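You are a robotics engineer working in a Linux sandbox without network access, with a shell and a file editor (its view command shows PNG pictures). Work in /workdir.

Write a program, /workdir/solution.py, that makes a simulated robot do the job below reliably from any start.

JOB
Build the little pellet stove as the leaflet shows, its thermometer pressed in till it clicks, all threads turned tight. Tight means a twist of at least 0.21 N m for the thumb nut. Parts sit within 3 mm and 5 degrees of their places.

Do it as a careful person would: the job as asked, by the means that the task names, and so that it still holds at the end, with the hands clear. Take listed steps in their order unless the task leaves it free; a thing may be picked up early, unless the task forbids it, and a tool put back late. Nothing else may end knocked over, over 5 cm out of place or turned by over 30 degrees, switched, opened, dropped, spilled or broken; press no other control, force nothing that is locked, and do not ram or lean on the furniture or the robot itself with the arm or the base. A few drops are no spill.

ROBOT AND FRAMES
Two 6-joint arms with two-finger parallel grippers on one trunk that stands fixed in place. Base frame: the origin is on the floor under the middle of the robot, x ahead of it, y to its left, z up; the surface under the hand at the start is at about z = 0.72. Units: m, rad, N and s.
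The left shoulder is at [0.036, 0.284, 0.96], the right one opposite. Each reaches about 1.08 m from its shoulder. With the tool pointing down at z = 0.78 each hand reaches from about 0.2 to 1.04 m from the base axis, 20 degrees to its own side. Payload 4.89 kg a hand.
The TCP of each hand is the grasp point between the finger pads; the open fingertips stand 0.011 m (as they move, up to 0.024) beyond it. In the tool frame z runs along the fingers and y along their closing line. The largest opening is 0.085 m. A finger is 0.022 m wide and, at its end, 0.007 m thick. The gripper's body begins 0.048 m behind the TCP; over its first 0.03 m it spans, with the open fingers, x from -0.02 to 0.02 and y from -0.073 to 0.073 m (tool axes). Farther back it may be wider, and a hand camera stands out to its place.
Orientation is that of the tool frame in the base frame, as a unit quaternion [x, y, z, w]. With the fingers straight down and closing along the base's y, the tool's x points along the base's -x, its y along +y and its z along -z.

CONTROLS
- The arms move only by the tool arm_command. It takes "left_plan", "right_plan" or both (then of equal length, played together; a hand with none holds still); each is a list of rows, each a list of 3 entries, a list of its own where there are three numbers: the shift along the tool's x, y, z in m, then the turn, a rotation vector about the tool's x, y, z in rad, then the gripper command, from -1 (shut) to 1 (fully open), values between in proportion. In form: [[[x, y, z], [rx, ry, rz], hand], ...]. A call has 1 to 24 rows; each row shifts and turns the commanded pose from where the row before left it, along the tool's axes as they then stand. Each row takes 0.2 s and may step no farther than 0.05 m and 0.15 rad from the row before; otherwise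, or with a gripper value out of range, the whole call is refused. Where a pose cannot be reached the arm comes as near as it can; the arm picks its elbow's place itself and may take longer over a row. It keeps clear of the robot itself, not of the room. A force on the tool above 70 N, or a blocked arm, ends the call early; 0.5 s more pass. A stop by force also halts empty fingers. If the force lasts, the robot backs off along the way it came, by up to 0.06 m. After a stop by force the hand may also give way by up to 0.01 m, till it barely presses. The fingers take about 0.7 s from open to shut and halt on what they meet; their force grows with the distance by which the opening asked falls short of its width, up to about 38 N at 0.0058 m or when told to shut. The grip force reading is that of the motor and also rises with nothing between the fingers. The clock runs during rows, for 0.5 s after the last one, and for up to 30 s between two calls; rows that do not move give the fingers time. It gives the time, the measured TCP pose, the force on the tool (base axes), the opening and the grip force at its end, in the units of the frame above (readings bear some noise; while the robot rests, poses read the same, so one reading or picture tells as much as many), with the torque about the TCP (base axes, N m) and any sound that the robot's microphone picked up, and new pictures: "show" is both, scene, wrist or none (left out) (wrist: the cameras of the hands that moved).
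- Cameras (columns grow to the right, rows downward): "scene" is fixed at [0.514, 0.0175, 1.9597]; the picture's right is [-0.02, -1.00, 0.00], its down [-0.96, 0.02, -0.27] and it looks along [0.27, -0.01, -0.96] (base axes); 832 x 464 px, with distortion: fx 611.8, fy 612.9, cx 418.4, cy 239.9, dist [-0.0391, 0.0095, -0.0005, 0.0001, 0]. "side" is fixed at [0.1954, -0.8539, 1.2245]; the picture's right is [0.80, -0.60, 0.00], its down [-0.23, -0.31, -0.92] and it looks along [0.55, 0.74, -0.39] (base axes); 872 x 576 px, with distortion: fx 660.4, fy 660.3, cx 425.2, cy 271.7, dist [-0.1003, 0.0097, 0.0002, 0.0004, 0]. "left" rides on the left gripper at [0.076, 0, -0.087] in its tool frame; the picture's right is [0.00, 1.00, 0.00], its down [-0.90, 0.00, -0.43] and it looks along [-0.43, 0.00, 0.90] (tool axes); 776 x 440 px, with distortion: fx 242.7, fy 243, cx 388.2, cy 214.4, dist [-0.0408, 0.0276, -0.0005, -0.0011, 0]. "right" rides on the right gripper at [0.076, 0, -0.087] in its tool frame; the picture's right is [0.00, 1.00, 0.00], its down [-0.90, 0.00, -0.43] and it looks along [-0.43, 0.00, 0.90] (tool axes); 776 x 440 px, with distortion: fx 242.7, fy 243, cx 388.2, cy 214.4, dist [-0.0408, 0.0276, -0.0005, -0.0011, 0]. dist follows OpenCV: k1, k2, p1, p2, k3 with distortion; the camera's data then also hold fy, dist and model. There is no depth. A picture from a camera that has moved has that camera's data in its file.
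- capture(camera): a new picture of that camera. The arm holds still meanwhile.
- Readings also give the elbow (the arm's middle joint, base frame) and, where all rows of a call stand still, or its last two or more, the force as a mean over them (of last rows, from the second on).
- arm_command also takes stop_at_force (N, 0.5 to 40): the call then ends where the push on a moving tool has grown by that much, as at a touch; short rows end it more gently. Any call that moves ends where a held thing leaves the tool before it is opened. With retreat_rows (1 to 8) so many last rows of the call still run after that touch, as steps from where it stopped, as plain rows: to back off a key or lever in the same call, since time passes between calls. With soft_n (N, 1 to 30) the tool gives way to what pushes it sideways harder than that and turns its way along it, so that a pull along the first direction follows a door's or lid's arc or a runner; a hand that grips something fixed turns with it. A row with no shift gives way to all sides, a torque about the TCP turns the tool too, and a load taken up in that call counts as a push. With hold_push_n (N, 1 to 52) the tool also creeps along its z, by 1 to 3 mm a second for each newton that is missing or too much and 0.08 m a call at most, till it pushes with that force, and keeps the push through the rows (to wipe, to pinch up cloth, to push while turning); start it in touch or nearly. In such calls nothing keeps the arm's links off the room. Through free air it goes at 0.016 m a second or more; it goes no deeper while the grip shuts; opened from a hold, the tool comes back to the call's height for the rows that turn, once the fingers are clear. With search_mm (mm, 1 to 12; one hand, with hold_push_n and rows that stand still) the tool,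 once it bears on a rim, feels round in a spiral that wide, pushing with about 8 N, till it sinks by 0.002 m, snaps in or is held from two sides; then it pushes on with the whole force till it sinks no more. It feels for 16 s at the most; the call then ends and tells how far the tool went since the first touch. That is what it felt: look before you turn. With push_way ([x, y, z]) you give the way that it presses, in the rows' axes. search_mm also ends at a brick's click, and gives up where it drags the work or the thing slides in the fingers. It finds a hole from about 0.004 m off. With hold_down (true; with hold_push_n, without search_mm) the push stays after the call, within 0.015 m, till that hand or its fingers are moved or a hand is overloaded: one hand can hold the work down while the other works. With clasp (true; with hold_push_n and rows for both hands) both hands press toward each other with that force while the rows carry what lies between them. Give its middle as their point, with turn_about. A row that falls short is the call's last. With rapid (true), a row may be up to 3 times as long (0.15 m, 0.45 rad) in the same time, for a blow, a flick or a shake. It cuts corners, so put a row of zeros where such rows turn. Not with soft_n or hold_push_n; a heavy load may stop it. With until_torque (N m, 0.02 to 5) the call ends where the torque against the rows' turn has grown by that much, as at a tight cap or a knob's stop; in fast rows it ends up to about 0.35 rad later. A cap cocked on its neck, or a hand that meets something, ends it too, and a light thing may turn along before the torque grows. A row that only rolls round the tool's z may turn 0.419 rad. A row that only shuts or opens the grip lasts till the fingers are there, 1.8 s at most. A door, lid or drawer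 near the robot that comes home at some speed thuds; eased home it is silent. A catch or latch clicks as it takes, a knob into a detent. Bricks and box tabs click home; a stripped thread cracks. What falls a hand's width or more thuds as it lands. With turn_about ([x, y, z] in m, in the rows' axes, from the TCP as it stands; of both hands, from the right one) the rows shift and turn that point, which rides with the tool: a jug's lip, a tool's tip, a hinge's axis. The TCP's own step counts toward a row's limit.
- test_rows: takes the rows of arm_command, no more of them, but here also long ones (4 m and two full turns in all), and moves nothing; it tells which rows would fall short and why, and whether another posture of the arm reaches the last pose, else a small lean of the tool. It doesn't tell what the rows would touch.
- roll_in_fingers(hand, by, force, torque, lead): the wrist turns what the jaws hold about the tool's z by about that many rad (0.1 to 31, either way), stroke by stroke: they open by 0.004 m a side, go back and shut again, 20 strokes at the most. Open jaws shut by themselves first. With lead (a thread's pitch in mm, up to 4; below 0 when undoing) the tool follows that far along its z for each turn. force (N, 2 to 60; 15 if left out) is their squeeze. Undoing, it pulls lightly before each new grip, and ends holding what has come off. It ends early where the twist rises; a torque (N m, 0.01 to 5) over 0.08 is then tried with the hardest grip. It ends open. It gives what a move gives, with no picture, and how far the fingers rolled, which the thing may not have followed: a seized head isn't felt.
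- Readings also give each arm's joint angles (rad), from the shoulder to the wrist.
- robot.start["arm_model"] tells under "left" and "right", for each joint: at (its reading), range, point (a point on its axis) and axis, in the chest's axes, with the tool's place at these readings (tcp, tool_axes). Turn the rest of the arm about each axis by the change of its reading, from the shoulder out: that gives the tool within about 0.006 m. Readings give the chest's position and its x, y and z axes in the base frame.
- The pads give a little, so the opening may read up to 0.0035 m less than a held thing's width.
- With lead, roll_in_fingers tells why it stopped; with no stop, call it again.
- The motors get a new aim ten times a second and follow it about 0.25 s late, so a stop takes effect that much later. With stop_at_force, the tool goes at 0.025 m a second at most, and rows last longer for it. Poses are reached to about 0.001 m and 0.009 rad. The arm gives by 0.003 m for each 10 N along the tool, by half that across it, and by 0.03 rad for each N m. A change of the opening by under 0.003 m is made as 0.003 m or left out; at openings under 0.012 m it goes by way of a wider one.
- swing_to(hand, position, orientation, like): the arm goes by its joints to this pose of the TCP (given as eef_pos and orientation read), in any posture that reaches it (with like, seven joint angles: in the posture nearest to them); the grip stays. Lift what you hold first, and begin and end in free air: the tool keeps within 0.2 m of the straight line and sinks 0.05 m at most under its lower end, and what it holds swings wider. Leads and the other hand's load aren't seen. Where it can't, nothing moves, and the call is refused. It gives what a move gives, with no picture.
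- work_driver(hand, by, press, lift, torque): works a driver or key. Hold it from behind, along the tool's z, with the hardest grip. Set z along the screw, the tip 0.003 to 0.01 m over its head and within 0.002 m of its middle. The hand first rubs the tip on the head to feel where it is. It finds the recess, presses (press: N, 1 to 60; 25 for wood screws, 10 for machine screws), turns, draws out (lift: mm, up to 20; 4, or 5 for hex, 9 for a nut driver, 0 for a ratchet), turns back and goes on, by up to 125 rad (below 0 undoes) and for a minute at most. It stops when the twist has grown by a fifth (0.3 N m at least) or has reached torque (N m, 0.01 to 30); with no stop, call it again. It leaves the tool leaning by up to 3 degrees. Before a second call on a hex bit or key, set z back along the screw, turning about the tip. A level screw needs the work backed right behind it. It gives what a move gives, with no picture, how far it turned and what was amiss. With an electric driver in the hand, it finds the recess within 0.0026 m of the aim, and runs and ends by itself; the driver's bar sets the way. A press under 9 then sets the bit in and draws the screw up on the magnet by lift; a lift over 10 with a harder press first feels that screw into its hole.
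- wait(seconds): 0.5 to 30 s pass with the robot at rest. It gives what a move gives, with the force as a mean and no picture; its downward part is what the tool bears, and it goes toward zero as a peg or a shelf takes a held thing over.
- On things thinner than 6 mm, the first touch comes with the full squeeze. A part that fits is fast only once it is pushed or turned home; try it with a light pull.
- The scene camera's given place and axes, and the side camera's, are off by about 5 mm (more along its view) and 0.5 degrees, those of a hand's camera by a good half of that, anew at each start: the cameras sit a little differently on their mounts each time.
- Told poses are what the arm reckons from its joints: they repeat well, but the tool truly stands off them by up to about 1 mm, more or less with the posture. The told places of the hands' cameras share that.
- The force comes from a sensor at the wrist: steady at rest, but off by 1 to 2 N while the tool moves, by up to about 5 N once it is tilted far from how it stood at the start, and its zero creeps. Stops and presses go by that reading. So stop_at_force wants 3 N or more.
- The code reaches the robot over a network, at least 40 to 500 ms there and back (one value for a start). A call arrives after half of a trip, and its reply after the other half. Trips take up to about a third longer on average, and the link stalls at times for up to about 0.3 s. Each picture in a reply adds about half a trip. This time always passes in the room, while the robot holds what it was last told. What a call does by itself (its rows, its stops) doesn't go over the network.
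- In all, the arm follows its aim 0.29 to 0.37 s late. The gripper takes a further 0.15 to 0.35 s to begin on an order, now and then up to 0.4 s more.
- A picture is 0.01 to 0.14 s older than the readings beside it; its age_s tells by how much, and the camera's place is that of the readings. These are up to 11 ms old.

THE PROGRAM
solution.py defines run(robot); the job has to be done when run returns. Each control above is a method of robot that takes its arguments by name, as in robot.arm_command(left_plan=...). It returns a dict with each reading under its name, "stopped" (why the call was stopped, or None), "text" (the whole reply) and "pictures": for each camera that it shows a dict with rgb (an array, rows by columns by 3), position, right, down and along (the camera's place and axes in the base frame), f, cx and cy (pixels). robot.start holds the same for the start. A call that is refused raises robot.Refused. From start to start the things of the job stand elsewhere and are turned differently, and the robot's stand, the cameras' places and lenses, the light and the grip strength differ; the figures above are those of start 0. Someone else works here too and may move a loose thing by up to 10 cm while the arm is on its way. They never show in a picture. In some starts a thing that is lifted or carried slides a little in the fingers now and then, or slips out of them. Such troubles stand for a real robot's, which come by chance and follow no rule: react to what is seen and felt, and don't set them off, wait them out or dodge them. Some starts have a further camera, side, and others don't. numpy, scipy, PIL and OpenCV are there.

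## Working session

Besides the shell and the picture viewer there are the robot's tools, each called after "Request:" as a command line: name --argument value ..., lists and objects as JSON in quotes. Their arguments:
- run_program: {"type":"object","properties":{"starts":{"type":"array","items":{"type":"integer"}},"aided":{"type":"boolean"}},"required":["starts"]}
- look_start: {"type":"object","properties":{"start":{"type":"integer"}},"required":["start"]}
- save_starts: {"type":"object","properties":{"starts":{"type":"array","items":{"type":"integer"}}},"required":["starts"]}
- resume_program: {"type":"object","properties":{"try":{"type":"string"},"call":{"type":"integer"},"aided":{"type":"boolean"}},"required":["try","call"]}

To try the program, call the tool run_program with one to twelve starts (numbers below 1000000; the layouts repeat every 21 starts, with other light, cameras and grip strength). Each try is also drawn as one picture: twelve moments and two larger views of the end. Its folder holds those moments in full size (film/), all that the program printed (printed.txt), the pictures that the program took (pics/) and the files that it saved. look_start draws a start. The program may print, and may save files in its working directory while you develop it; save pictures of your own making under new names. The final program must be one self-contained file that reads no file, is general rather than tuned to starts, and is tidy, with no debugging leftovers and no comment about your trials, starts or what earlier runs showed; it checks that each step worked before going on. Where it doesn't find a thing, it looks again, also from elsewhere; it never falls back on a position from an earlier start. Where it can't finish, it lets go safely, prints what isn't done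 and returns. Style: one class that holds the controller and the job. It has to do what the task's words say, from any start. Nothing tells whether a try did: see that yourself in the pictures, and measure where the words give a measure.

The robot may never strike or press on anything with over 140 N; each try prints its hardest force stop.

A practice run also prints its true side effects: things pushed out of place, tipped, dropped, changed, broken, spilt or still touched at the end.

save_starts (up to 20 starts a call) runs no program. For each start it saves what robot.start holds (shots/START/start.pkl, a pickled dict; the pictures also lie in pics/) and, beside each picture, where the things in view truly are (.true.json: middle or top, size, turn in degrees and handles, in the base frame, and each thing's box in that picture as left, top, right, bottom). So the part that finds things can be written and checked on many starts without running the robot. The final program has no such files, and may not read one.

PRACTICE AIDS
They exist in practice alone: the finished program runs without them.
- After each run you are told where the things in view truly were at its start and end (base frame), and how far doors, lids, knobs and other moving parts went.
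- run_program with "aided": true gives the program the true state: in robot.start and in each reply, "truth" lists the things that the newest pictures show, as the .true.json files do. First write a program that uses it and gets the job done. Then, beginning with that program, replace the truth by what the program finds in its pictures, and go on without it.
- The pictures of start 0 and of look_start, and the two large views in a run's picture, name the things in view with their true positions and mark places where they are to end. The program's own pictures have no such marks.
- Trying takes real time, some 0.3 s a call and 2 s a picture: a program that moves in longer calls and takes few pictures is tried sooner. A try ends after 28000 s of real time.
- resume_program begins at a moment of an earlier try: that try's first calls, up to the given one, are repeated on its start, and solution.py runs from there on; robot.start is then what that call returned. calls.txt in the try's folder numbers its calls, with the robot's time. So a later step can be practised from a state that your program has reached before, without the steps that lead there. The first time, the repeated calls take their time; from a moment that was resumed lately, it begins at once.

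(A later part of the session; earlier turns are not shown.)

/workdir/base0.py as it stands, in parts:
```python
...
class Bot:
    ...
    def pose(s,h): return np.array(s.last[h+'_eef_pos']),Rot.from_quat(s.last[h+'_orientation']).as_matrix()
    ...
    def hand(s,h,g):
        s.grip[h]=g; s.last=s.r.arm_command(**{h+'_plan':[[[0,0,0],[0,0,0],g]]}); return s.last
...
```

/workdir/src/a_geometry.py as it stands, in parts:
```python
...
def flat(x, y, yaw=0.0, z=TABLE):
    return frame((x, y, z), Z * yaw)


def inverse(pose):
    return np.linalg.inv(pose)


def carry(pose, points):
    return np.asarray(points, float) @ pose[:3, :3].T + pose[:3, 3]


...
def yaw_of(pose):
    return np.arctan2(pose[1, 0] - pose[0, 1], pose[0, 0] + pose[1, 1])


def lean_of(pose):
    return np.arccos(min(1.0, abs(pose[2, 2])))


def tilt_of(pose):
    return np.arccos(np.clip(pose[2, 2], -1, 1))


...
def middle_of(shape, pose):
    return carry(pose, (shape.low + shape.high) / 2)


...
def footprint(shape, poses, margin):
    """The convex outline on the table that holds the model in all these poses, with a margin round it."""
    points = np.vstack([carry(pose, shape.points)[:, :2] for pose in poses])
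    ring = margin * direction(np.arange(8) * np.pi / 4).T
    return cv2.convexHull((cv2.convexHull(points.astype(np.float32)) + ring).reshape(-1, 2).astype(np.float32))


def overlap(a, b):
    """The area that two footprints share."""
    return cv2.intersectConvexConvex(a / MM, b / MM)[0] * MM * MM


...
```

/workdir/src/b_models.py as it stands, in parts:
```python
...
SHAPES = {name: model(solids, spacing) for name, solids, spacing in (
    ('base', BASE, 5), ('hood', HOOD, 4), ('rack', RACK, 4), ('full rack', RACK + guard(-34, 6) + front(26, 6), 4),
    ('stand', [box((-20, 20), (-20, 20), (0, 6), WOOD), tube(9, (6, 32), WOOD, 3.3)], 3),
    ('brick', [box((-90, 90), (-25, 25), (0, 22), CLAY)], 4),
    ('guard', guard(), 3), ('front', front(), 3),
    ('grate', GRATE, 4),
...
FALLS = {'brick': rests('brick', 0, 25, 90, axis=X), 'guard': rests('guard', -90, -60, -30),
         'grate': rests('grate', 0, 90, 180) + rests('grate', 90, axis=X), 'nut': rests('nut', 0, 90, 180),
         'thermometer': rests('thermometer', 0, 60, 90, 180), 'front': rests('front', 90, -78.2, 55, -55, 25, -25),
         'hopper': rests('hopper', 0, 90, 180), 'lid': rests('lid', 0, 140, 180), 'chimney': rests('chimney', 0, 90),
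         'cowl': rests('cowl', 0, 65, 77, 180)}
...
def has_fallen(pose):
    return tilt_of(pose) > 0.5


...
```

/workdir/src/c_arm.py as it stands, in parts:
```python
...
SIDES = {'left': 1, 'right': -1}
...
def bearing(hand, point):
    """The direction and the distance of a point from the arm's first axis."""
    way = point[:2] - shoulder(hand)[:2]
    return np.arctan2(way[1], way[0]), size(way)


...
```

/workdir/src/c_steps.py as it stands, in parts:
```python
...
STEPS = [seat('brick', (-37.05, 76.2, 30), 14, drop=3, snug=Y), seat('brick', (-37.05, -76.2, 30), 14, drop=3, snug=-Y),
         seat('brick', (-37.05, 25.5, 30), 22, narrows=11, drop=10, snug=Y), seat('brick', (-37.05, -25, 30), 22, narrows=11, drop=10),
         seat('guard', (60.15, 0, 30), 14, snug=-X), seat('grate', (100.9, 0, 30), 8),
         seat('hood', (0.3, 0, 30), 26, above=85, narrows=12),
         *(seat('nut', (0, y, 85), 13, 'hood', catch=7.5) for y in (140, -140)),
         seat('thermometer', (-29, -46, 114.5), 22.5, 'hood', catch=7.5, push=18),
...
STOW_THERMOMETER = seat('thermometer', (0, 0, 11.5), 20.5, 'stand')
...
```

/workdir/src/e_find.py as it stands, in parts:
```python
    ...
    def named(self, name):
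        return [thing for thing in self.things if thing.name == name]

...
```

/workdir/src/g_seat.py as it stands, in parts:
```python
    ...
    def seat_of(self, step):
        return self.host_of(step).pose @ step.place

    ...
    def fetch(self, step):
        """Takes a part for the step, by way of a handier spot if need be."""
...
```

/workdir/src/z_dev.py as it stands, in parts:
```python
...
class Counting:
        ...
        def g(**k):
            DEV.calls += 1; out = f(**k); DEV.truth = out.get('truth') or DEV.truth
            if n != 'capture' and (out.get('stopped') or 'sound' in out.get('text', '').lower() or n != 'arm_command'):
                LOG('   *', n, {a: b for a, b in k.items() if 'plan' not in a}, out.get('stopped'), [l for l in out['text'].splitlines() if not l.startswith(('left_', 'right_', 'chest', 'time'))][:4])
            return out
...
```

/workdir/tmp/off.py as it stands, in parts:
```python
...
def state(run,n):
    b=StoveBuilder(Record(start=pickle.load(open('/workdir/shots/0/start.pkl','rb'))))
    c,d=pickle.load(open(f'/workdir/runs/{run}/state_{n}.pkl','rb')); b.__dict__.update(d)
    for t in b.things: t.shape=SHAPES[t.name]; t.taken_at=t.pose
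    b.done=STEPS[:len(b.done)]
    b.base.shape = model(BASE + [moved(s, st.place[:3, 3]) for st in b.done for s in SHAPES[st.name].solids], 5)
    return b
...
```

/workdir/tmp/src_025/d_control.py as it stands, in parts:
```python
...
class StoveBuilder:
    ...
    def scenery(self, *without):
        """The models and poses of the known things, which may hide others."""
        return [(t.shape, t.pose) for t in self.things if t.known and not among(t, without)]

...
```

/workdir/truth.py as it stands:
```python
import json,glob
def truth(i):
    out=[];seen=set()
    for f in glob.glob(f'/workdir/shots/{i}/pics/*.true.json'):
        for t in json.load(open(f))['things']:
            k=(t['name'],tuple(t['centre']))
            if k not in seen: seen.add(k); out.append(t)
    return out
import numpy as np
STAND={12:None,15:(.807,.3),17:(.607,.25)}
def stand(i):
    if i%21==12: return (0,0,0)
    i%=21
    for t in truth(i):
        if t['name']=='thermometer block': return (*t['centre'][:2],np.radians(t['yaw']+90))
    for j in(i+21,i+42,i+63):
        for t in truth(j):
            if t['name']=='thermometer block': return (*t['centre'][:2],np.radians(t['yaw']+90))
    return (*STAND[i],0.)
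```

```bash
cd /workdir; cat > tmp/t2.py <<'E'
exec(open('/workdir/tmp/off.py').read())
import sys
rng=np.random.default_rng(int(sys.argv[1]))
IDX={s.name:k for k,s in reversed(list(enumerate(STEPS)))}
def settle(name,goal):
    t=np.degrees(tilt_of(goal)); g=flat(*middle_of(SHAPES[name],goal)[:2],np.arctan2(goal[1,2],goal[0,2]))
    if name=='front' and t<80: return g@FALLS[name][0]
    if name in('lid','brick') and 5<t<70: return flat(*g[:2,3],yaw_of(goal))
    return goal
for name in sys.argv[3:]:
  for ri,rest in enumerate(FALLS[name]):
    if not has_fallen(rest): continue
    res=[]
    for trial in range(int(sys.argv[2])):
        run,n=('025_start137',{'brick':86,'guard':233,'grate':266}.get(name,338))
        b=state(run,n); thing=b.named(name)[0]; chain=[]
        while True:
            P=flat(*thing.pose[:2,3]+rng.uniform(-.15,.1,2),rng.uniform(-np.pi,np.pi))@rest
            own=footprint(thing.shape,[P],0.003)
            if not any(overlap(own,footprint(s,[p],0)) for s,p in b.scenery(thing)) and np.all(abs(carry(inverse(b.table),P[:3,3])[:2])<(.36,.56)): break
        thing.pose=P
        if name in('nut','brick'): b.things=[t for t in b.things if t.name!=name or t is thing]
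        def take(th,mk):
            p=mk()
            if p: chain.append('%s%d/%d%s'%(p.hand[0],np.degrees(lean_of(th.pose@p.grasp.pose)),np.degrees(lean_of(p.goal@p.grasp.held)),'s' if p.grasp.skew else ''))
            return p
        def transfer(th,mk):
            p=take(th,mk)
            if not p: raise RuntimeError('reach')
            th.pose=settle(name,p.goal); chain.append('>%d'%np.degrees(tilt_of(th.pose)))
        def stow(th):
            b.fetch(STOW_THERMOMETER); th.pose=b.seat_of(STOW_THERMOMETER); chain.append('stow')
        b.take,b.transfer,b.stow=take,transfer,stow; b.lift=lambda *a:None; b.measure=lambda *a:None; b.find_base=lambda *a:None
        t0=time.time()
        try: b.fetch(STEPS[IDX[name]]); ok='ok'
        except RuntimeError as e: ok='FAIL '+str(e)[-14:]
        r=min(bearing(h,P[:3,3])[1] for h in SIDES); top=np.degrees(np.arctan2(P[1,2],P[0,2]))
        print(name,round(np.degrees(tilt_of(rest))),'r %.2f top %d'%(r,top),ok,' '.join(chain),'%.0fs'%(time.time()-t0),flush=True)
E
(timeout 500 ./py tmp/t2.py 1 4 nut hopper lid chimney cowl > tmp/o1.txt 2>&1 &) ; timeout 500 ./py tmp/t2.py 1 4 thermometer guard front grate brick > tmp/o2.txt 2>&1; sleep 5; cat tmp/o1.txt tmp/o2.txt
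```

```text
nut 90 r 0.87 top -27 FAIL reach  2s
nut 90 r 0.83 top 17 ok l7/7 >90 l45/45 >0 l0/0 0s
nut 90 r 0.62 top 13 ok l0/0 >90 l45/45 >0 l0/0 1s
nut 90 r 0.70 top -70 ok l0/0 >90 l37/52 >0 l0/0 2s
nut 180 r 0.86 top 14 ok l45/45 >90 l45/45 >0 l0/0 0s
nut 180 r 0.82 top 150 ok l44/45 >90 l45/45 >0 l0/0 0s
nut 180 r 0.64 top -14 ok l45/45 >90 l45/45 >0 l0/0 0s
nut 180 r 0.64 top 126 ok l45/45 >90 l45/45 >0 l0/0 0s
hopper 90 r 0.55 top 91 ok l39/52 >0 l0/0 0s
hopper 90 r 0.57 top -78 ok l45/45 >0 l0/0 0s
hopper 90 r 0.62 top 32 ok l21/14 >90 l45/44 >0 l0/0 1s
hopper 90 r 0.56 top -24 ok l37/52 >0 l0/0 0s
hopper 180 r 0.62 top 111 ok l45/45 >90 l45/45 >0 l0/0 0s
hopper 180 r 0.50 top -109 ok l45/45 >90 l45/45 >0 l0/0 0s
hopper 180 r 0.51 top -15 ok l44/45 >90 l45/45 >0 l0/0 0s
hopper 180 r 0.54 top 81 ok l45/45 >90 l45/45 >0 l0/0 0s
lid 140 r 0.69 top -47 ok l37/65 >0 l0/0 6s
lid 140 r 0.65 top -77 ok l2/2 >140 r49/50 >0 l0/0 4s
lid 140 r 0.85 top 104 FAIL t to its place l2/2 >140 l2/2 >140 l2/2 >140 l2/2 >140 l2/2 >140 l2/2 >140 87s
lid 140 r 0.80 top 150 ok l42/37 >0 l0/0 8s
lid 180 r 0.78 top -152 ok l29/10 >140 l29/52 >0 l0/0 6s
lid 180 r 0.73 top -73 ok l29/10 >140 l29/52 >0 l0/0 3s
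lid 180 r 0.80 top -126 ok l29/10 >140 l29/52 >0 l0/0 4s
lid 180 r 0.85 top -73 ok l29/10 >140 l29/52 >0 l0/0 4s
chimney 90 r 0.64 top -96 ok l45/44 >0 l0/0 1s
chimney 90 r 0.84 top 170 ok l33/59 >0 l0/0 1s
chimney 90 r 0.70 top 7 ok l16/7 >90 l29/59 >0 l0/0 4s
chimney 90 r 0.70 top 158 ok l33/59 >0 l0/0 1s
cowl 65 r 0.50 top -42 ok l35/30 >0 l0/0 1s
cowl 65 r 0.52 top -173 ok l35/29 >0 l0/0 0s
cowl 65 r 0.56 top -77 ok l35/29 >0 l0/0 1s
cowl 65 r 0.60 top -104 ok l35/30 >0 l0/0 0s
cowl 77 r 0.56 top 46 ok l19/19 >70 l28/59 >0 l0/0 4s
cowl 77 r 0.53 top -170 ok l41/37 >0 l0/0 1s
cowl 77 r 0.51 top -8 ok l39/37 >0 l0/0 0s
cowl 77 r 0.51 top 37 ok l19/19 >70 l31/52 >0 l0/0 2s
cowl 180 r 0.63 top 36 ok l60/50 >70 l31/52 >0 l0/0 3s
cowl 180 r 0.50 top -89 ok l60/50 >70 l31/52 >0 l0/0 3s
cowl 180 r 0.61 top 40 ok l60/50 >70 l35/45 >0 l0/0 2s
cowl 180 r 0.56 top 162 ok l60/50 >70 l34/37 >0 l0/0 1s
thermometer 60 r 0.64 top -128 ok l29/30 stow l0/0 0s
thermometer 60 r 0.70 top 17 ok l29/30 stow l0/0 0s
thermometer 60 r 0.49 top 13 ok l29/30 stow l0/0 0s
thermometer 60 r 0.58 top -70 ok l29/30 stow l0/0 0s
thermometer 90 r 0.62 top -34 ok l16/22 >59 l29/30 stow l0/0 1s
thermometer 90 r 0.64 top 44 ok l39/52 stow l0/0 0s
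thermometer 90 r 0.71 top 150 ok l37/52 stow l0/0 0s
thermometer 90 r 0.49 top -14 ok l30/30 >90 l45/45 stow l0/0 3s
thermometer 180 r 0.52 top 126 ok l45/45 >90 l39/52 stow l0/0 9s
thermometer 180 r 0.66 top 122 ok l52/37 >90 l45/45 stow l0/0 2s
thermometer 180 r 0.63 top 91 ok l52/37 >90 l45/45 stow l0/0 1s
thermometer 180 r 0.54 top 65 ok l45/44 >90 l39/52 stow l0/0 9s
guard 90 r 0.87 top -127 FAIL reach  0s
guard 90 r 0.79 top -29 FAIL reach  0s
guard 90 r 0.84 top 136 FAIL reach  0s
guard 90 r 0.80 top -85 FAIL reach  0s
guard 60 r 0.89 top -152 ok r40/0s 0s
guard 60 r 0.85 top -21 FAIL reach  0s
guard 60 r 0.87 top -87 ok r59/0 0s
guard 60 r 0.86 top 6 FAIL reach  0s
guard 30 r 0.94 top 102 ok r30/7 0s
guard 30 r 1.01 top 109 ok r30/7 0s
guard 30 r 0.88 top 9 ok r3/0s 0s
guard 30 r 0.83 top -157 ok r29/0 0s
front 90 r 0.83 top 62 ok r0/0 >90 r45/45 0s
front 90 r 0.88 top -110 ok r29/59 0s
front 90 r 0.91 top 86 FAIL reach  0s
front 90 r 0.87 top -103 ok r0/0 >90 r37/52 0s
front 78 r 0.81 top 28 FAIL reach  0s
front 78 r 1.02 top -69 FAIL reach  0s
front 78 r 1.03 top -62 FAIL reach  0s
front 78 r 1.05 top -7 FAIL reach  0s
front 55 r 0.90 top 177 ok r24/29 0s
front 55 r 1.11 top 117 FAIL reach  0s
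front 55 r 0.92 top -153 ok r25/29 0s
front 55 r 1.11 top 175 ok r43/59s >90 r45/45 1s
front 55 r 0.90 top -82 ok r33/62s >90 r45/45 1s
front 55 r 0.94 top 76 ok r46/62s >90 r45/44 0s
front 55 r 1.03 top -49 FAIL reach  0s
front 55 r 1.07 top 30 FAIL reach  0s
grate 90 r 0.70 top -167 ok r52/37 >0 r0/0 0s
grate 90 r 0.67 top -47 ok r0/0 >90 r45/45 >0 r0/0 0s
grate 90 r 0.63 top 132 ok r45/44 >0 r0/0 0s
grate 90 r 0.73 top 130 ok r45/44 >0 r0/0 0s
grate 180 r 0.70 top 91 ok r45/45 >90 r45/45 >0 r0/0 0s
grate 180 r 0.74 top 29 ok r45/44 >90 r45/45 >0 r0/0 0s
grate 180 r 0.62 top 90 ok r45/45 >90 r45/45 >0 r0/0 0s
grate 180 r 0.64 top 114 ok r45/45 >90 r45/45 >0 r0/0 0s
grate 90 r 0.64 top 79 ok r45/45 >0 r0/0 0s
grate 90 r 0.79 top -172 ok r45/44 >0 r0/0 0s
grate 90 r 0.77 top 106 ok r45/44 >0 r0/0 0s
grate 90 r 0.77 top -125 ok r45/45 >0 r0/0 0s
brick 90 r 0.71 top -103 FAIL reach  58s
brick 90 r 0.58 top -127 FAIL reach  52s
brick 90 r 0.70 top 93 FAIL reach  51s
brick 90 r 0.56 top 49 FAIL reach  53s
```

```bash
cd /workdir; ls; wc -l src/*.py; cat build.py; ls runs | tail -30; nproc
```

```text
base0.py
build.py
dev.py
geo.py
lg.sh
mont.py
pics
py
runs
shots
solution.py
src
start0
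sub.py
tmp
truth.py
zoom.py
   235 src/a_geometry.py
   104 src/b_models.py
   194 src/c_arm.py
    30 src/c_steps.py
   294 src/c_vision.py
   205 src/d_control.py
   238 src/e_find.py
   313 src/f_job.py
   319 src/g_seat.py
    43 src/z_dev.py
  1975 total
import sys,glob,re
src=''.join(open(f).read() for f in sorted(glob.glob('/workdir/src/[a-y]*.py')))
if sys.argv[1:]==['final']:
    out=''.join(l for l in src.splitlines(True) if not l.rstrip().endswith('#D'))
else:
    out=src+open('/workdir/src/z_dev.py').read()+'\n'+(open(sys.argv[1]).read() if sys.argv[1:] else '')
open('/workdir/solution.py','w').write(out); compile(out,'solution.py','exec'); print(len(out.splitlines()),'lines')
013_start17
014_start17
015_start17
016_start0
017_start2
017_start38
017_start59
017_start7
018_start38
019_start38
020_start38
021_start38
022_start80
022_start84
022_start86
022_start91
023_start101
023_start105
023_start107
023_start112
023_start113
023_start117
024_start117
025_start133
025_start134
025_start137
025_start139
025_start141
025_start145
026_start139
2
```

```bash
cd /workdir; cat src/a_geometry.py src/b_models.py
```

```text
"""Builds the little pellet stove: finds the parts by fitting solid models to pictures, then seats them by feel."""
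from functools import cache, partial
from itertools import islice, product
from types import SimpleNamespace as Record

import cv2
import numpy as np
from scipy.spatial.transform import Rotation

X, Y, Z = np.eye(3)
MM = 0.001
TABLE = 0.72


# ---------------------------------------------------------------- frames

def frame(place=(0, 0, 0), turn=(0, 0, 0)):
    """The 4 x 4 pose with this origin and rotation vector."""
    pose = np.eye(4)
    pose[:3, :3] = cv2.Rodrigues(np.array(turn, float))[0]
    pose[:3, 3] = place
    return pose


def flat(x, y, yaw=0.0, z=TABLE):
    return frame((x, y, z), Z * yaw)


def inverse(pose):
    return np.linalg.inv(pose)


def carry(pose, points):
    return np.asarray(points, float) @ pose[:3, :3].T + pose[:3, 3]


def ground_of(pose):
    """The level pose on the table under this one."""
    return flat(*pose[:2, 3], yaw_of(pose))


def shifted(pose, by):
    return frame(by) @ pose


def turn_of(pose):
    return Rotation.from_matrix(pose[:3, :3]).as_rotvec()


def yaw_of(pose):
    return np.arctan2(pose[1, 0] - pose[0, 1], pose[0, 0] + pose[1, 1])


def lean_of(pose):
    return np.arccos(min(1.0, abs(pose[2, 2])))


def tilt_of(pose):
    return np.arccos(np.clip(pose[2, 2], -1, 1))


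def size(vector):
    return np.linalg.norm(vector, axis=-1)


def unit(vector):
    return vector / np.maximum(size(vector), 1e-12)[..., None]


def direction(angle):
    return np.array([np.cos(angle), np.sin(angle)])


def apart(a, b):
    """The distance between two poses, seen from above."""
    return size(a[:2, 3] - b[:2, 3])


def angle_between(a, b):
    return np.arccos(np.clip((np.sum(a[:3, :3] * b[:3, :3]) - 1) / 2, -1, 1))


def among(thing, things):
    return any(thing is other for other in things)


def between(a, b, share):
    """The pose this share of the way from a to b."""
    pose = a @ frame(turn=turn_of(inverse(a) @ b) * share)
    pose[:3, 3] = a[:3, 3] + (b[:3, 3] - a[:3, 3]) * share
    return pose


# ---------------------------------------------------------------- solids (their measures are given in mm)

def prism(outline, axis, low, high, paint):
    """A convex outline (in the other two axes, in their order) drawn out along an axis."""
    outline, low, high = np.array(outline) * MM, low * MM, high * MM
    ends = [np.insert(outline, axis, level, axis=1) for level in (low, high)]
    along = np.eye(3)[axis]
    normals = unit(np.cross(np.roll(ends[0], -1, 0) - ends[0], along))
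    normals *= np.sign(np.sum(normals * (ends[0] - ends[0].mean(0)), 1))[:, None]
    planes = np.vstack([np.c_[normals, np.sum(normals * ends[0], 1)], [*-along, -low], [*along, high]])
    edges = [np.stack(pair, 1) for pair in (ends, *((end, np.roll(end, 1, 0)) for end in ends))]
    return Record(planes=planes, edges=np.vstack(edges), paint=paint)


def box(xs, ys, zs, paint):
    return prism([(xs[0], ys[0]), (xs[1], ys[0]), (xs[1], ys[1]), (xs[0], ys[1])], 2, *zs, paint)


def fence(xs, ys, zs, wall, paint):
    """Four walls around an inner rectangle."""
    wide = ys[0] - wall, ys[1] + wall
    return [box((xs[0] - wall, xs[0]), wide, zs, paint), box((xs[1], xs[1] + wall), wide, zs, paint),
            box(xs, (wide[0], ys[0]), zs, paint), box(xs, (ys[1], wide[1]), zs, paint)]


def tube(radius, zs, paint, bore=0.0, at=(0, 0)):
    return Record(radius=radius * MM, bore=bore * MM, zs=np.array(zs) * MM, at=np.array(at) * MM, paint=paint)


def moved(solid, by):
    """The solid shifted by a vector (m)."""
    if hasattr(solid, 'bore'):
        return Record(radius=solid.radius, bore=solid.bore, zs=solid.zs + by[2], at=solid.at + by[:2], paint=solid.paint)
    normals = solid.planes[:, :3]
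    return Record(planes=np.c_[normals, solid.planes[:, 3] + normals @ by], edges=solid.edges + by, paint=solid.paint)


def model(solids, spacing):
    """A rigid thing made of prisms and upright tubes, with points along all its edges."""
    spacing *= MM
    prisms = [s for s in solids if hasattr(s, 'planes')]
    tubes = [s for s in solids if hasattr(s, 'bore')]
    points, tangents = [], []
    for a, b in (edge for s in prisms for edge in s.edges):
        count = max(1, round(size(b - a) / spacing))
        points.append(a + np.outer((np.arange(count) + 0.5) / count, b - a))
        tangents.append(np.tile(unit(b - a), (count, 1)))
    for s in tubes:
        for radius in filter(None, (s.radius, s.bore)):
            angles = np.linspace(0, 2 * np.pi, max(16, round(2 * np.pi * radius / spacing)), endpoint=False)
            ring = np.c_[np.cos(angles), np.sin(angles), 0 * angles]
            points += [radius * ring + (*s.at, z) for z in s.zs]
            tangents += [np.cross(Z, ring)] * 2
    most = max((len(s.planes) for s in prisms), default=1)
    planes = np.array([np.resize(s.planes, (most, 4)) for s in prisms]).reshape(-1, most, 4)
    points = np.vstack(points)
    return Record(solids=solids, planes=planes, tubes=tubes, paints=np.array([s.paint for s in prisms + tubes]),
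                  points=points, tangents=np.vstack(tangents), spacing=spacing, low=points.min(0), high=points.max(0))


def trace(shape, eye, rays):
    """For each ray the depth, normal and paint of the first surface that it meets."""
    depths, normals = [], []
    if len(shape.planes):
        slope = np.einsum('spk,nk->snp', shape.planes[..., :3], rays)
        slope[abs(slope) < 1e-9] = 1e-9
        cuts = (shape.planes[..., 3] - shape.planes[..., :3] @ eye)[:, None] / slope
        entries = np.where(slope < 0, cuts, -np.inf)
        entry = entries.max(2)
        hit = (entry < np.where(slope > 0, cuts, np.inf).min(2)) & (entry > 0)
        depths += list(np.where(hit, entry, np.inf))
        normals += [planes[face, :3] for planes, face in zip(shape.planes, entries.argmax(2))]
    climb = np.where(abs(rays[:, 2]) < 1e-9, 1e-9, rays[:, 2])
    square = np.sum(rays[:, :2] ** 2, 1) + 1e-12
    for s in shape.tubes:
        off = eye[:2] - s.at
        middle = -(rays[:, :2] @ off) / square
        outer, inner = (middle ** 2 - (off @ off - r * r) / square for r in (s.radius, s.bore))
        half, hollow = np.sqrt(outer.clip(0)), np.sqrt(inner.clip(0))
        first, last = np.sort([(z - eye[2]) / climb for z in s.zs], 0)
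        entry = np.maximum(first, middle - half)
        inside = abs(entry - middle) < hollow
        entry = np.where(inside, middle + hollow, entry)
        depths.append(np.where((entry < np.minimum(last, middle + half)) & (entry > 0), entry, np.inf))
        side = unit(np.c_[off + rays[:, :2] * entry[:, None], 0 * entry]) * np.where(inside, -1, 1)[:, None]
        normals.append(np.where((entry == first)[:, None], -np.sign(climb)[:, None] * Z, side))
    nearest, each = np.argmin(depths, 0), np.arange(len(rays))
    return np.array(depths)[nearest, each], np.array(normals)[nearest, each], shape.paints[nearest]


def distance(shape, points):
    """How far each point is from the model (a little short near corners, below zero inside)."""
    gaps = [np.full(len(points), np.inf)]
    if len(shape.planes):
        gaps.append((shape.planes[..., :3] @ points.T - shape.planes[..., 3:]).max(1).min(0))
    for s in shape.tubes:
        radial = size(points[:, :2] - s.at)
        gaps.append(np.max([radial - s.radius, s.bore - radial if s.bore else radial - s.radius,
                            s.zs[0] - points[:, 2], points[:, 2] - s.zs[1]], 0))
    return np.min(gaps, 0)


def lowest(shape, pose):
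    return carry(pose, shape.points)[:, 2].min()


def middle_of(shape, pose):
    return carry(pose, (shape.low + shape.high) / 2)


def on_table(shape, pose):
    return min(lowest(shape, pose), pose[2, 3]) < TABLE + 0.003


def footprint(shape, poses, margin):
    """The convex outline on the table that holds the model in all these poses, with a margin round it."""
    points = np.vstack([carry(pose, shape.points)[:, :2] for pose in poses])
    ring = margin * direction(np.arange(8) * np.pi / 4).T
    return cv2.convexHull((cv2.convexHull(points.astype(np.float32)) + ring).reshape(-1, 2).astype(np.float32))


def overlap(a, b):
    """The area that two footprints share."""
    return cv2.intersectConvexConvex(a / MM, b / MM)[0] * MM * MM


def outline_points(shape, eye):
    """The model's edge points and their tangents, with the tubes' outlines as seen from the eye."""
    points, tangents = [shape.points], [shape.tangents]
    for s in shape.tubes:
        way = eye[:2] - s.at
        count = int((s.zs[1] - s.zs[0]) / shape.spacing * 1.5)
        if size(way) > s.radius and count:
            spread = np.arccos(s.radius / size(way))
            levels = np.interp(np.arange(count) + 0.5, (0, count), s.zs)
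            for angle in np.arctan2(way[1], way[0]) + np.array([-spread, spread]):
                foot = s.at + s.radius * direction(angle)
                points.append(np.c_[np.tile(foot, (count, 1)), levels])
                tangents.append(np.tile(Z, (count, 1)))
    return np.vstack(points), np.vstack(tangents)


# ---------------------------------------------------------------- the parts

IRON, BLACK, STEEL, RED, WOOD, CLAY, BRASS, GREEN, WHITE, SHEET, DARK_WOOD, SHADOW = range(12)
TONES = np.array([-0.7, -1.8, np.nan, np.nan, np.nan, 0.7, np.nan, np.nan, 0.8, np.nan, np.nan, np.nan])
# For each paint its redness, blueness and brightness against the table's (as logarithms), then their spreads.
COLOURS = np.array([(0.0, 0.01, -0.6, 0.08, 0.06, 0.25), (0.2, 0.0, -1.2, 0.4, 0.15, 0.5),
                    (-0.04, 0.02, -0.05, 0.08, 0.06, 0.3), (0.63, -0.08, -0.25, 0.2, 0.1, 0.3),
                    (0.19, -0.27, -0.1, 0.08, 0.09, 0.22), (0.12, -0.27, 0.35, 0.07, 0.07, 0.2),
                    (0.18, -0.7, -0.15, 0.09, 0.2, 0.3), (-0.28, -0.12, -0.3, 0.16, 0.08, 0.3),
                    (0.02, -0.05, 0.47, 0.07, 0.07, 0.17), (0.07, -0.09, -0.2, 0.09, 0.1, 0.25),
                    (0.25, -0.32, -0.55, 0.12, 0.14, 0.35), (-0.16, -0.05, -0.75, 0.13, 0.07, 0.35)])
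FAINT = 0.025


def mirrored(make):
    """The solids that make gives for the left side (1) and for the right side (-1)."""
    return make(1) + make(-1)


BASE = [box((-147, 142.5), (-115, 115), (19, 30), IRON), box((58.1, 62.2), (-91, 91), (30, 30.2), BLACK),
        box((62.2, 66), (-95, 95), (30, 44), IRON), *fence((-128.2, 54.1), (-102, 102), (30, 44), 4, IRON),
        *fence((71.3, 130.5), (-66.6, 66.6), (30, 38), 3, IRON),
        *mirrored(lambda s: [box((58.1, 62.2), (s * 91, s * 95), (30, 44), IRON),
                             box((-17.6, 17.6), (s * 115, s * 152), (19, 28.5), IRON),
                             tube(8, (28.5, 79), IRON, at=(0, s * 140)), tube(4, (79, 98), STEEL, at=(0, s * 140)),
                             box((-146.4, -143.5), (s * 82, s * 113), (30, 55.6), IRON),
                             box((-139, -135.8), (s * 82, s * 113), (30, 55.6), IRON),
                             box((-143.5, -139), (s * 109.5, s * 113), (30, 55.6), IRON)])]
HOOD = [prism([(-110.5, 0), (110.5, 0), (110.5, 55), (70, 100), (-70, 100), (-110.5, 55)], 0, -134, 141, RED),
        box((-23, 47), (-8.7, 8.7), (116, 131.5), WOOD), tube(22, (100, 100.2), BLACK, at=(101, 0)),
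        tube(28, (100, 114.5), STEEL, 24, (-91, 0)), tube(8, (100, 107), STEEL, 3, (-29, -46)),
        *mirrored(lambda s: [box((-14, 14), (s * 110.5, s * 152.5), (50, 55), RED),
                             tube(4.7, (55, 55.2), STEEL, at=(0, s * 140))])]
GRATE = [box((-25.2, 25.2), (-62.1, 62.1), (0, 3.8), IRON), *fence((-25.2, 25.2), (-62.1, 62.1), (0, 35.4), 2.5, IRON),
         *(box((-18, 18), (y - 3, y + 3), (3.8, 3.9), BLACK) for y in np.linspace(-50, 50, 8))]
RACK = [box((-45, 45), (-70, 70), (0, 6), DARK_WOOD),
        *mirrored(lambda s: [box((s * a, s * b), (-70, 70), (6, 24), DARK_WOOD) for a, b in ((20, 29), (33, 42))])]


def guard(x=0, z=0):
    return [box((x - 1.5, x + 1.5), (-90, 90), (z, z + 52), SHEET)]


def front(x=0, z=0):
    outline = np.add([(-108, 0), (108, 0), (108, 55), (68, 100), (-68, 100), (-108, 55)], (0, z))
    return [prism(outline, 0, x - 1.5, x + 1.5, SHEET), box((x - 17, x - 1.5), (-24.5, 24.5), (z + 74, z + 94), WOOD)]


SHAPES = {name: model(solids, spacing) for name, solids, spacing in (
    ('base', BASE, 5), ('hood', HOOD, 4), ('rack', RACK, 4), ('full rack', RACK + guard(-34, 6) + front(26, 6), 4),
    ('stand', [box((-20, 20), (-20, 20), (0, 6), WOOD), tube(9, (6, 32), WOOD, 3.3)], 3),
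    ('brick', [box((-90, 90), (-25, 25), (0, 22), CLAY)], 4),
    ('guard', guard(), 3), ('front', front(), 3),
    ('grate', GRATE, 4),
    ('nut', [tube(8, (0, 4), BRASS, 4.5), tube(14, (4, 15), BRASS, 4.5)], 2),
    ('thermometer', [tube(2.5, (0, 25), STEEL), tube(17, (25, 36.8), STEEL), tube(15.4, (36.8, 37), WHITE),
                     tube(1.4, (37, 37.2), BLACK)], 2),
    ('hopper', [tube(21.2, (0, 12), STEEL, 18), tube(27.9, (12, 57.3), GREEN, 24.8), tube(24.8, (12, 15), SHADOW, 18),
                tube(24.8, (15, 57.2), SHADOW, 24.75)], 3),
    ('lid', [tube(24, (0, 8), STEEL), tube(27.8, (8, 10.8), STEEL), tube(9.4, (10.8, 26), WOOD)], 3),
    ('chimney', [tube(23, (0, 100), STEEL, 20)], 3),
    ('cowl', [tube(18.4, (0, 11.7), IRON), tube(24, (11.7, 14.7), IRON), tube(23.9, (14.7, 14.9), BLACK),
              tube(27, (25.1, 34), IRON)], 3))}
ROUND = 'nut', 'thermometer', 'hopper', 'lid', 'chimney', 'cowl'
LIKE_SIDES = {'brick': 2, 'guard': 2, 'grate': 2, 'rack': 2, 'stand': 4, **dict.fromkeys(ROUND, 24)}
NEEDLE = np.radians(135)
PLATE_PLACES = {'guard': frame((-0.0315, 0, 0.006), Y * -0.055), 'front': frame((0.0305, 0, 0.0055), Y * -0.065)}


def rests(name, *tilts, axis=Y):
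    """The poses in which a part lies over the origin when it is tipped by these angles (degrees)."""
    shape, poses = SHAPES[name], [frame(turn=axis * np.radians(tilt)) for tilt in tilts]
    return [shifted(pose, -middle_of(shape, pose) * (1, 1, 0) - Z * lowest(shape, pose)) if tilt else pose
            for tilt, pose in zip(tilts, poses)]


# How the parts may come to lie when they fall; plates may also lean on something.
FALLS = {'brick': rests('brick', 0, 25, 90, axis=X), 'guard': rests('guard', -90, -60, -30),
         'grate': rests('grate', 0, 90, 180) + rests('grate', 90, axis=X), 'nut': rests('nut', 0, 90, 180),
         'thermometer': rests('thermometer', 0, 60, 90, 180), 'front': rests('front', 90, -78.2, 55, -55, 25, -25),
         'hopper': rests('hopper', 0, 90, 180), 'lid': rests('lid', 0, 140, 180), 'chimney': rests('chimney', 0, 90),
         'cowl': rests('cowl', 0, 65, 77, 180)}
# How they are set down, the best first. Where a part can't stay so, it tips over the right way.
STAGES = {'brick': rests('brick', 0, 55, axis=X), 'guard': rests('guard', -60), 'hood': rests('hood', 0),
          'grate': rests('grate', 0, 90) + rests('grate', 90, axis=X), 'nut': rests('nut', 0, 90),
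          'thermometer': rests('thermometer', 60, 90), 'front': rests('front', 90, 60),
          'hopper': rests('hopper', 0, 90), 'lid': rests('lid', 0, 40, 60, 140), 'chimney': rests('chimney', 0, 90),
          'cowl': rests('cowl', 0, 70)}
GUARD_PROP = frame((-0.098, 0, 0.0535), Y * -1.477)  # on the bricks and the front's posts, its top edge juts out


def has_fallen(pose):
    return tilt_of(pose) > 0.5


# The table's top, and what stands round it: the house wall and its door frame, the railing, the leaflet, the next table.
TABLE_HALF = 0.41, 0.6
TOP = model([box((-410, 410), (-600, 600), (-1, 0), SHEET)], 15)
ROOM = model([box((-410, 410), (-600, 600), (-60, 0), SHEET), box((-2000, 1000), (600, 900), (-720, 1500), WHITE),
              box((-620, -400), (570, 700), (-720, 1500), WHITE), box((420, 600), (-2000, 700), (-720, 330), WOOD),
              prism([(185, 0), (335, 285), (420, 285), (420, 0)], 1, -1500, -110, WHITE),
              box((-410, 410), (-1500, -630), (-60, 90), GREEN)], 500)
```

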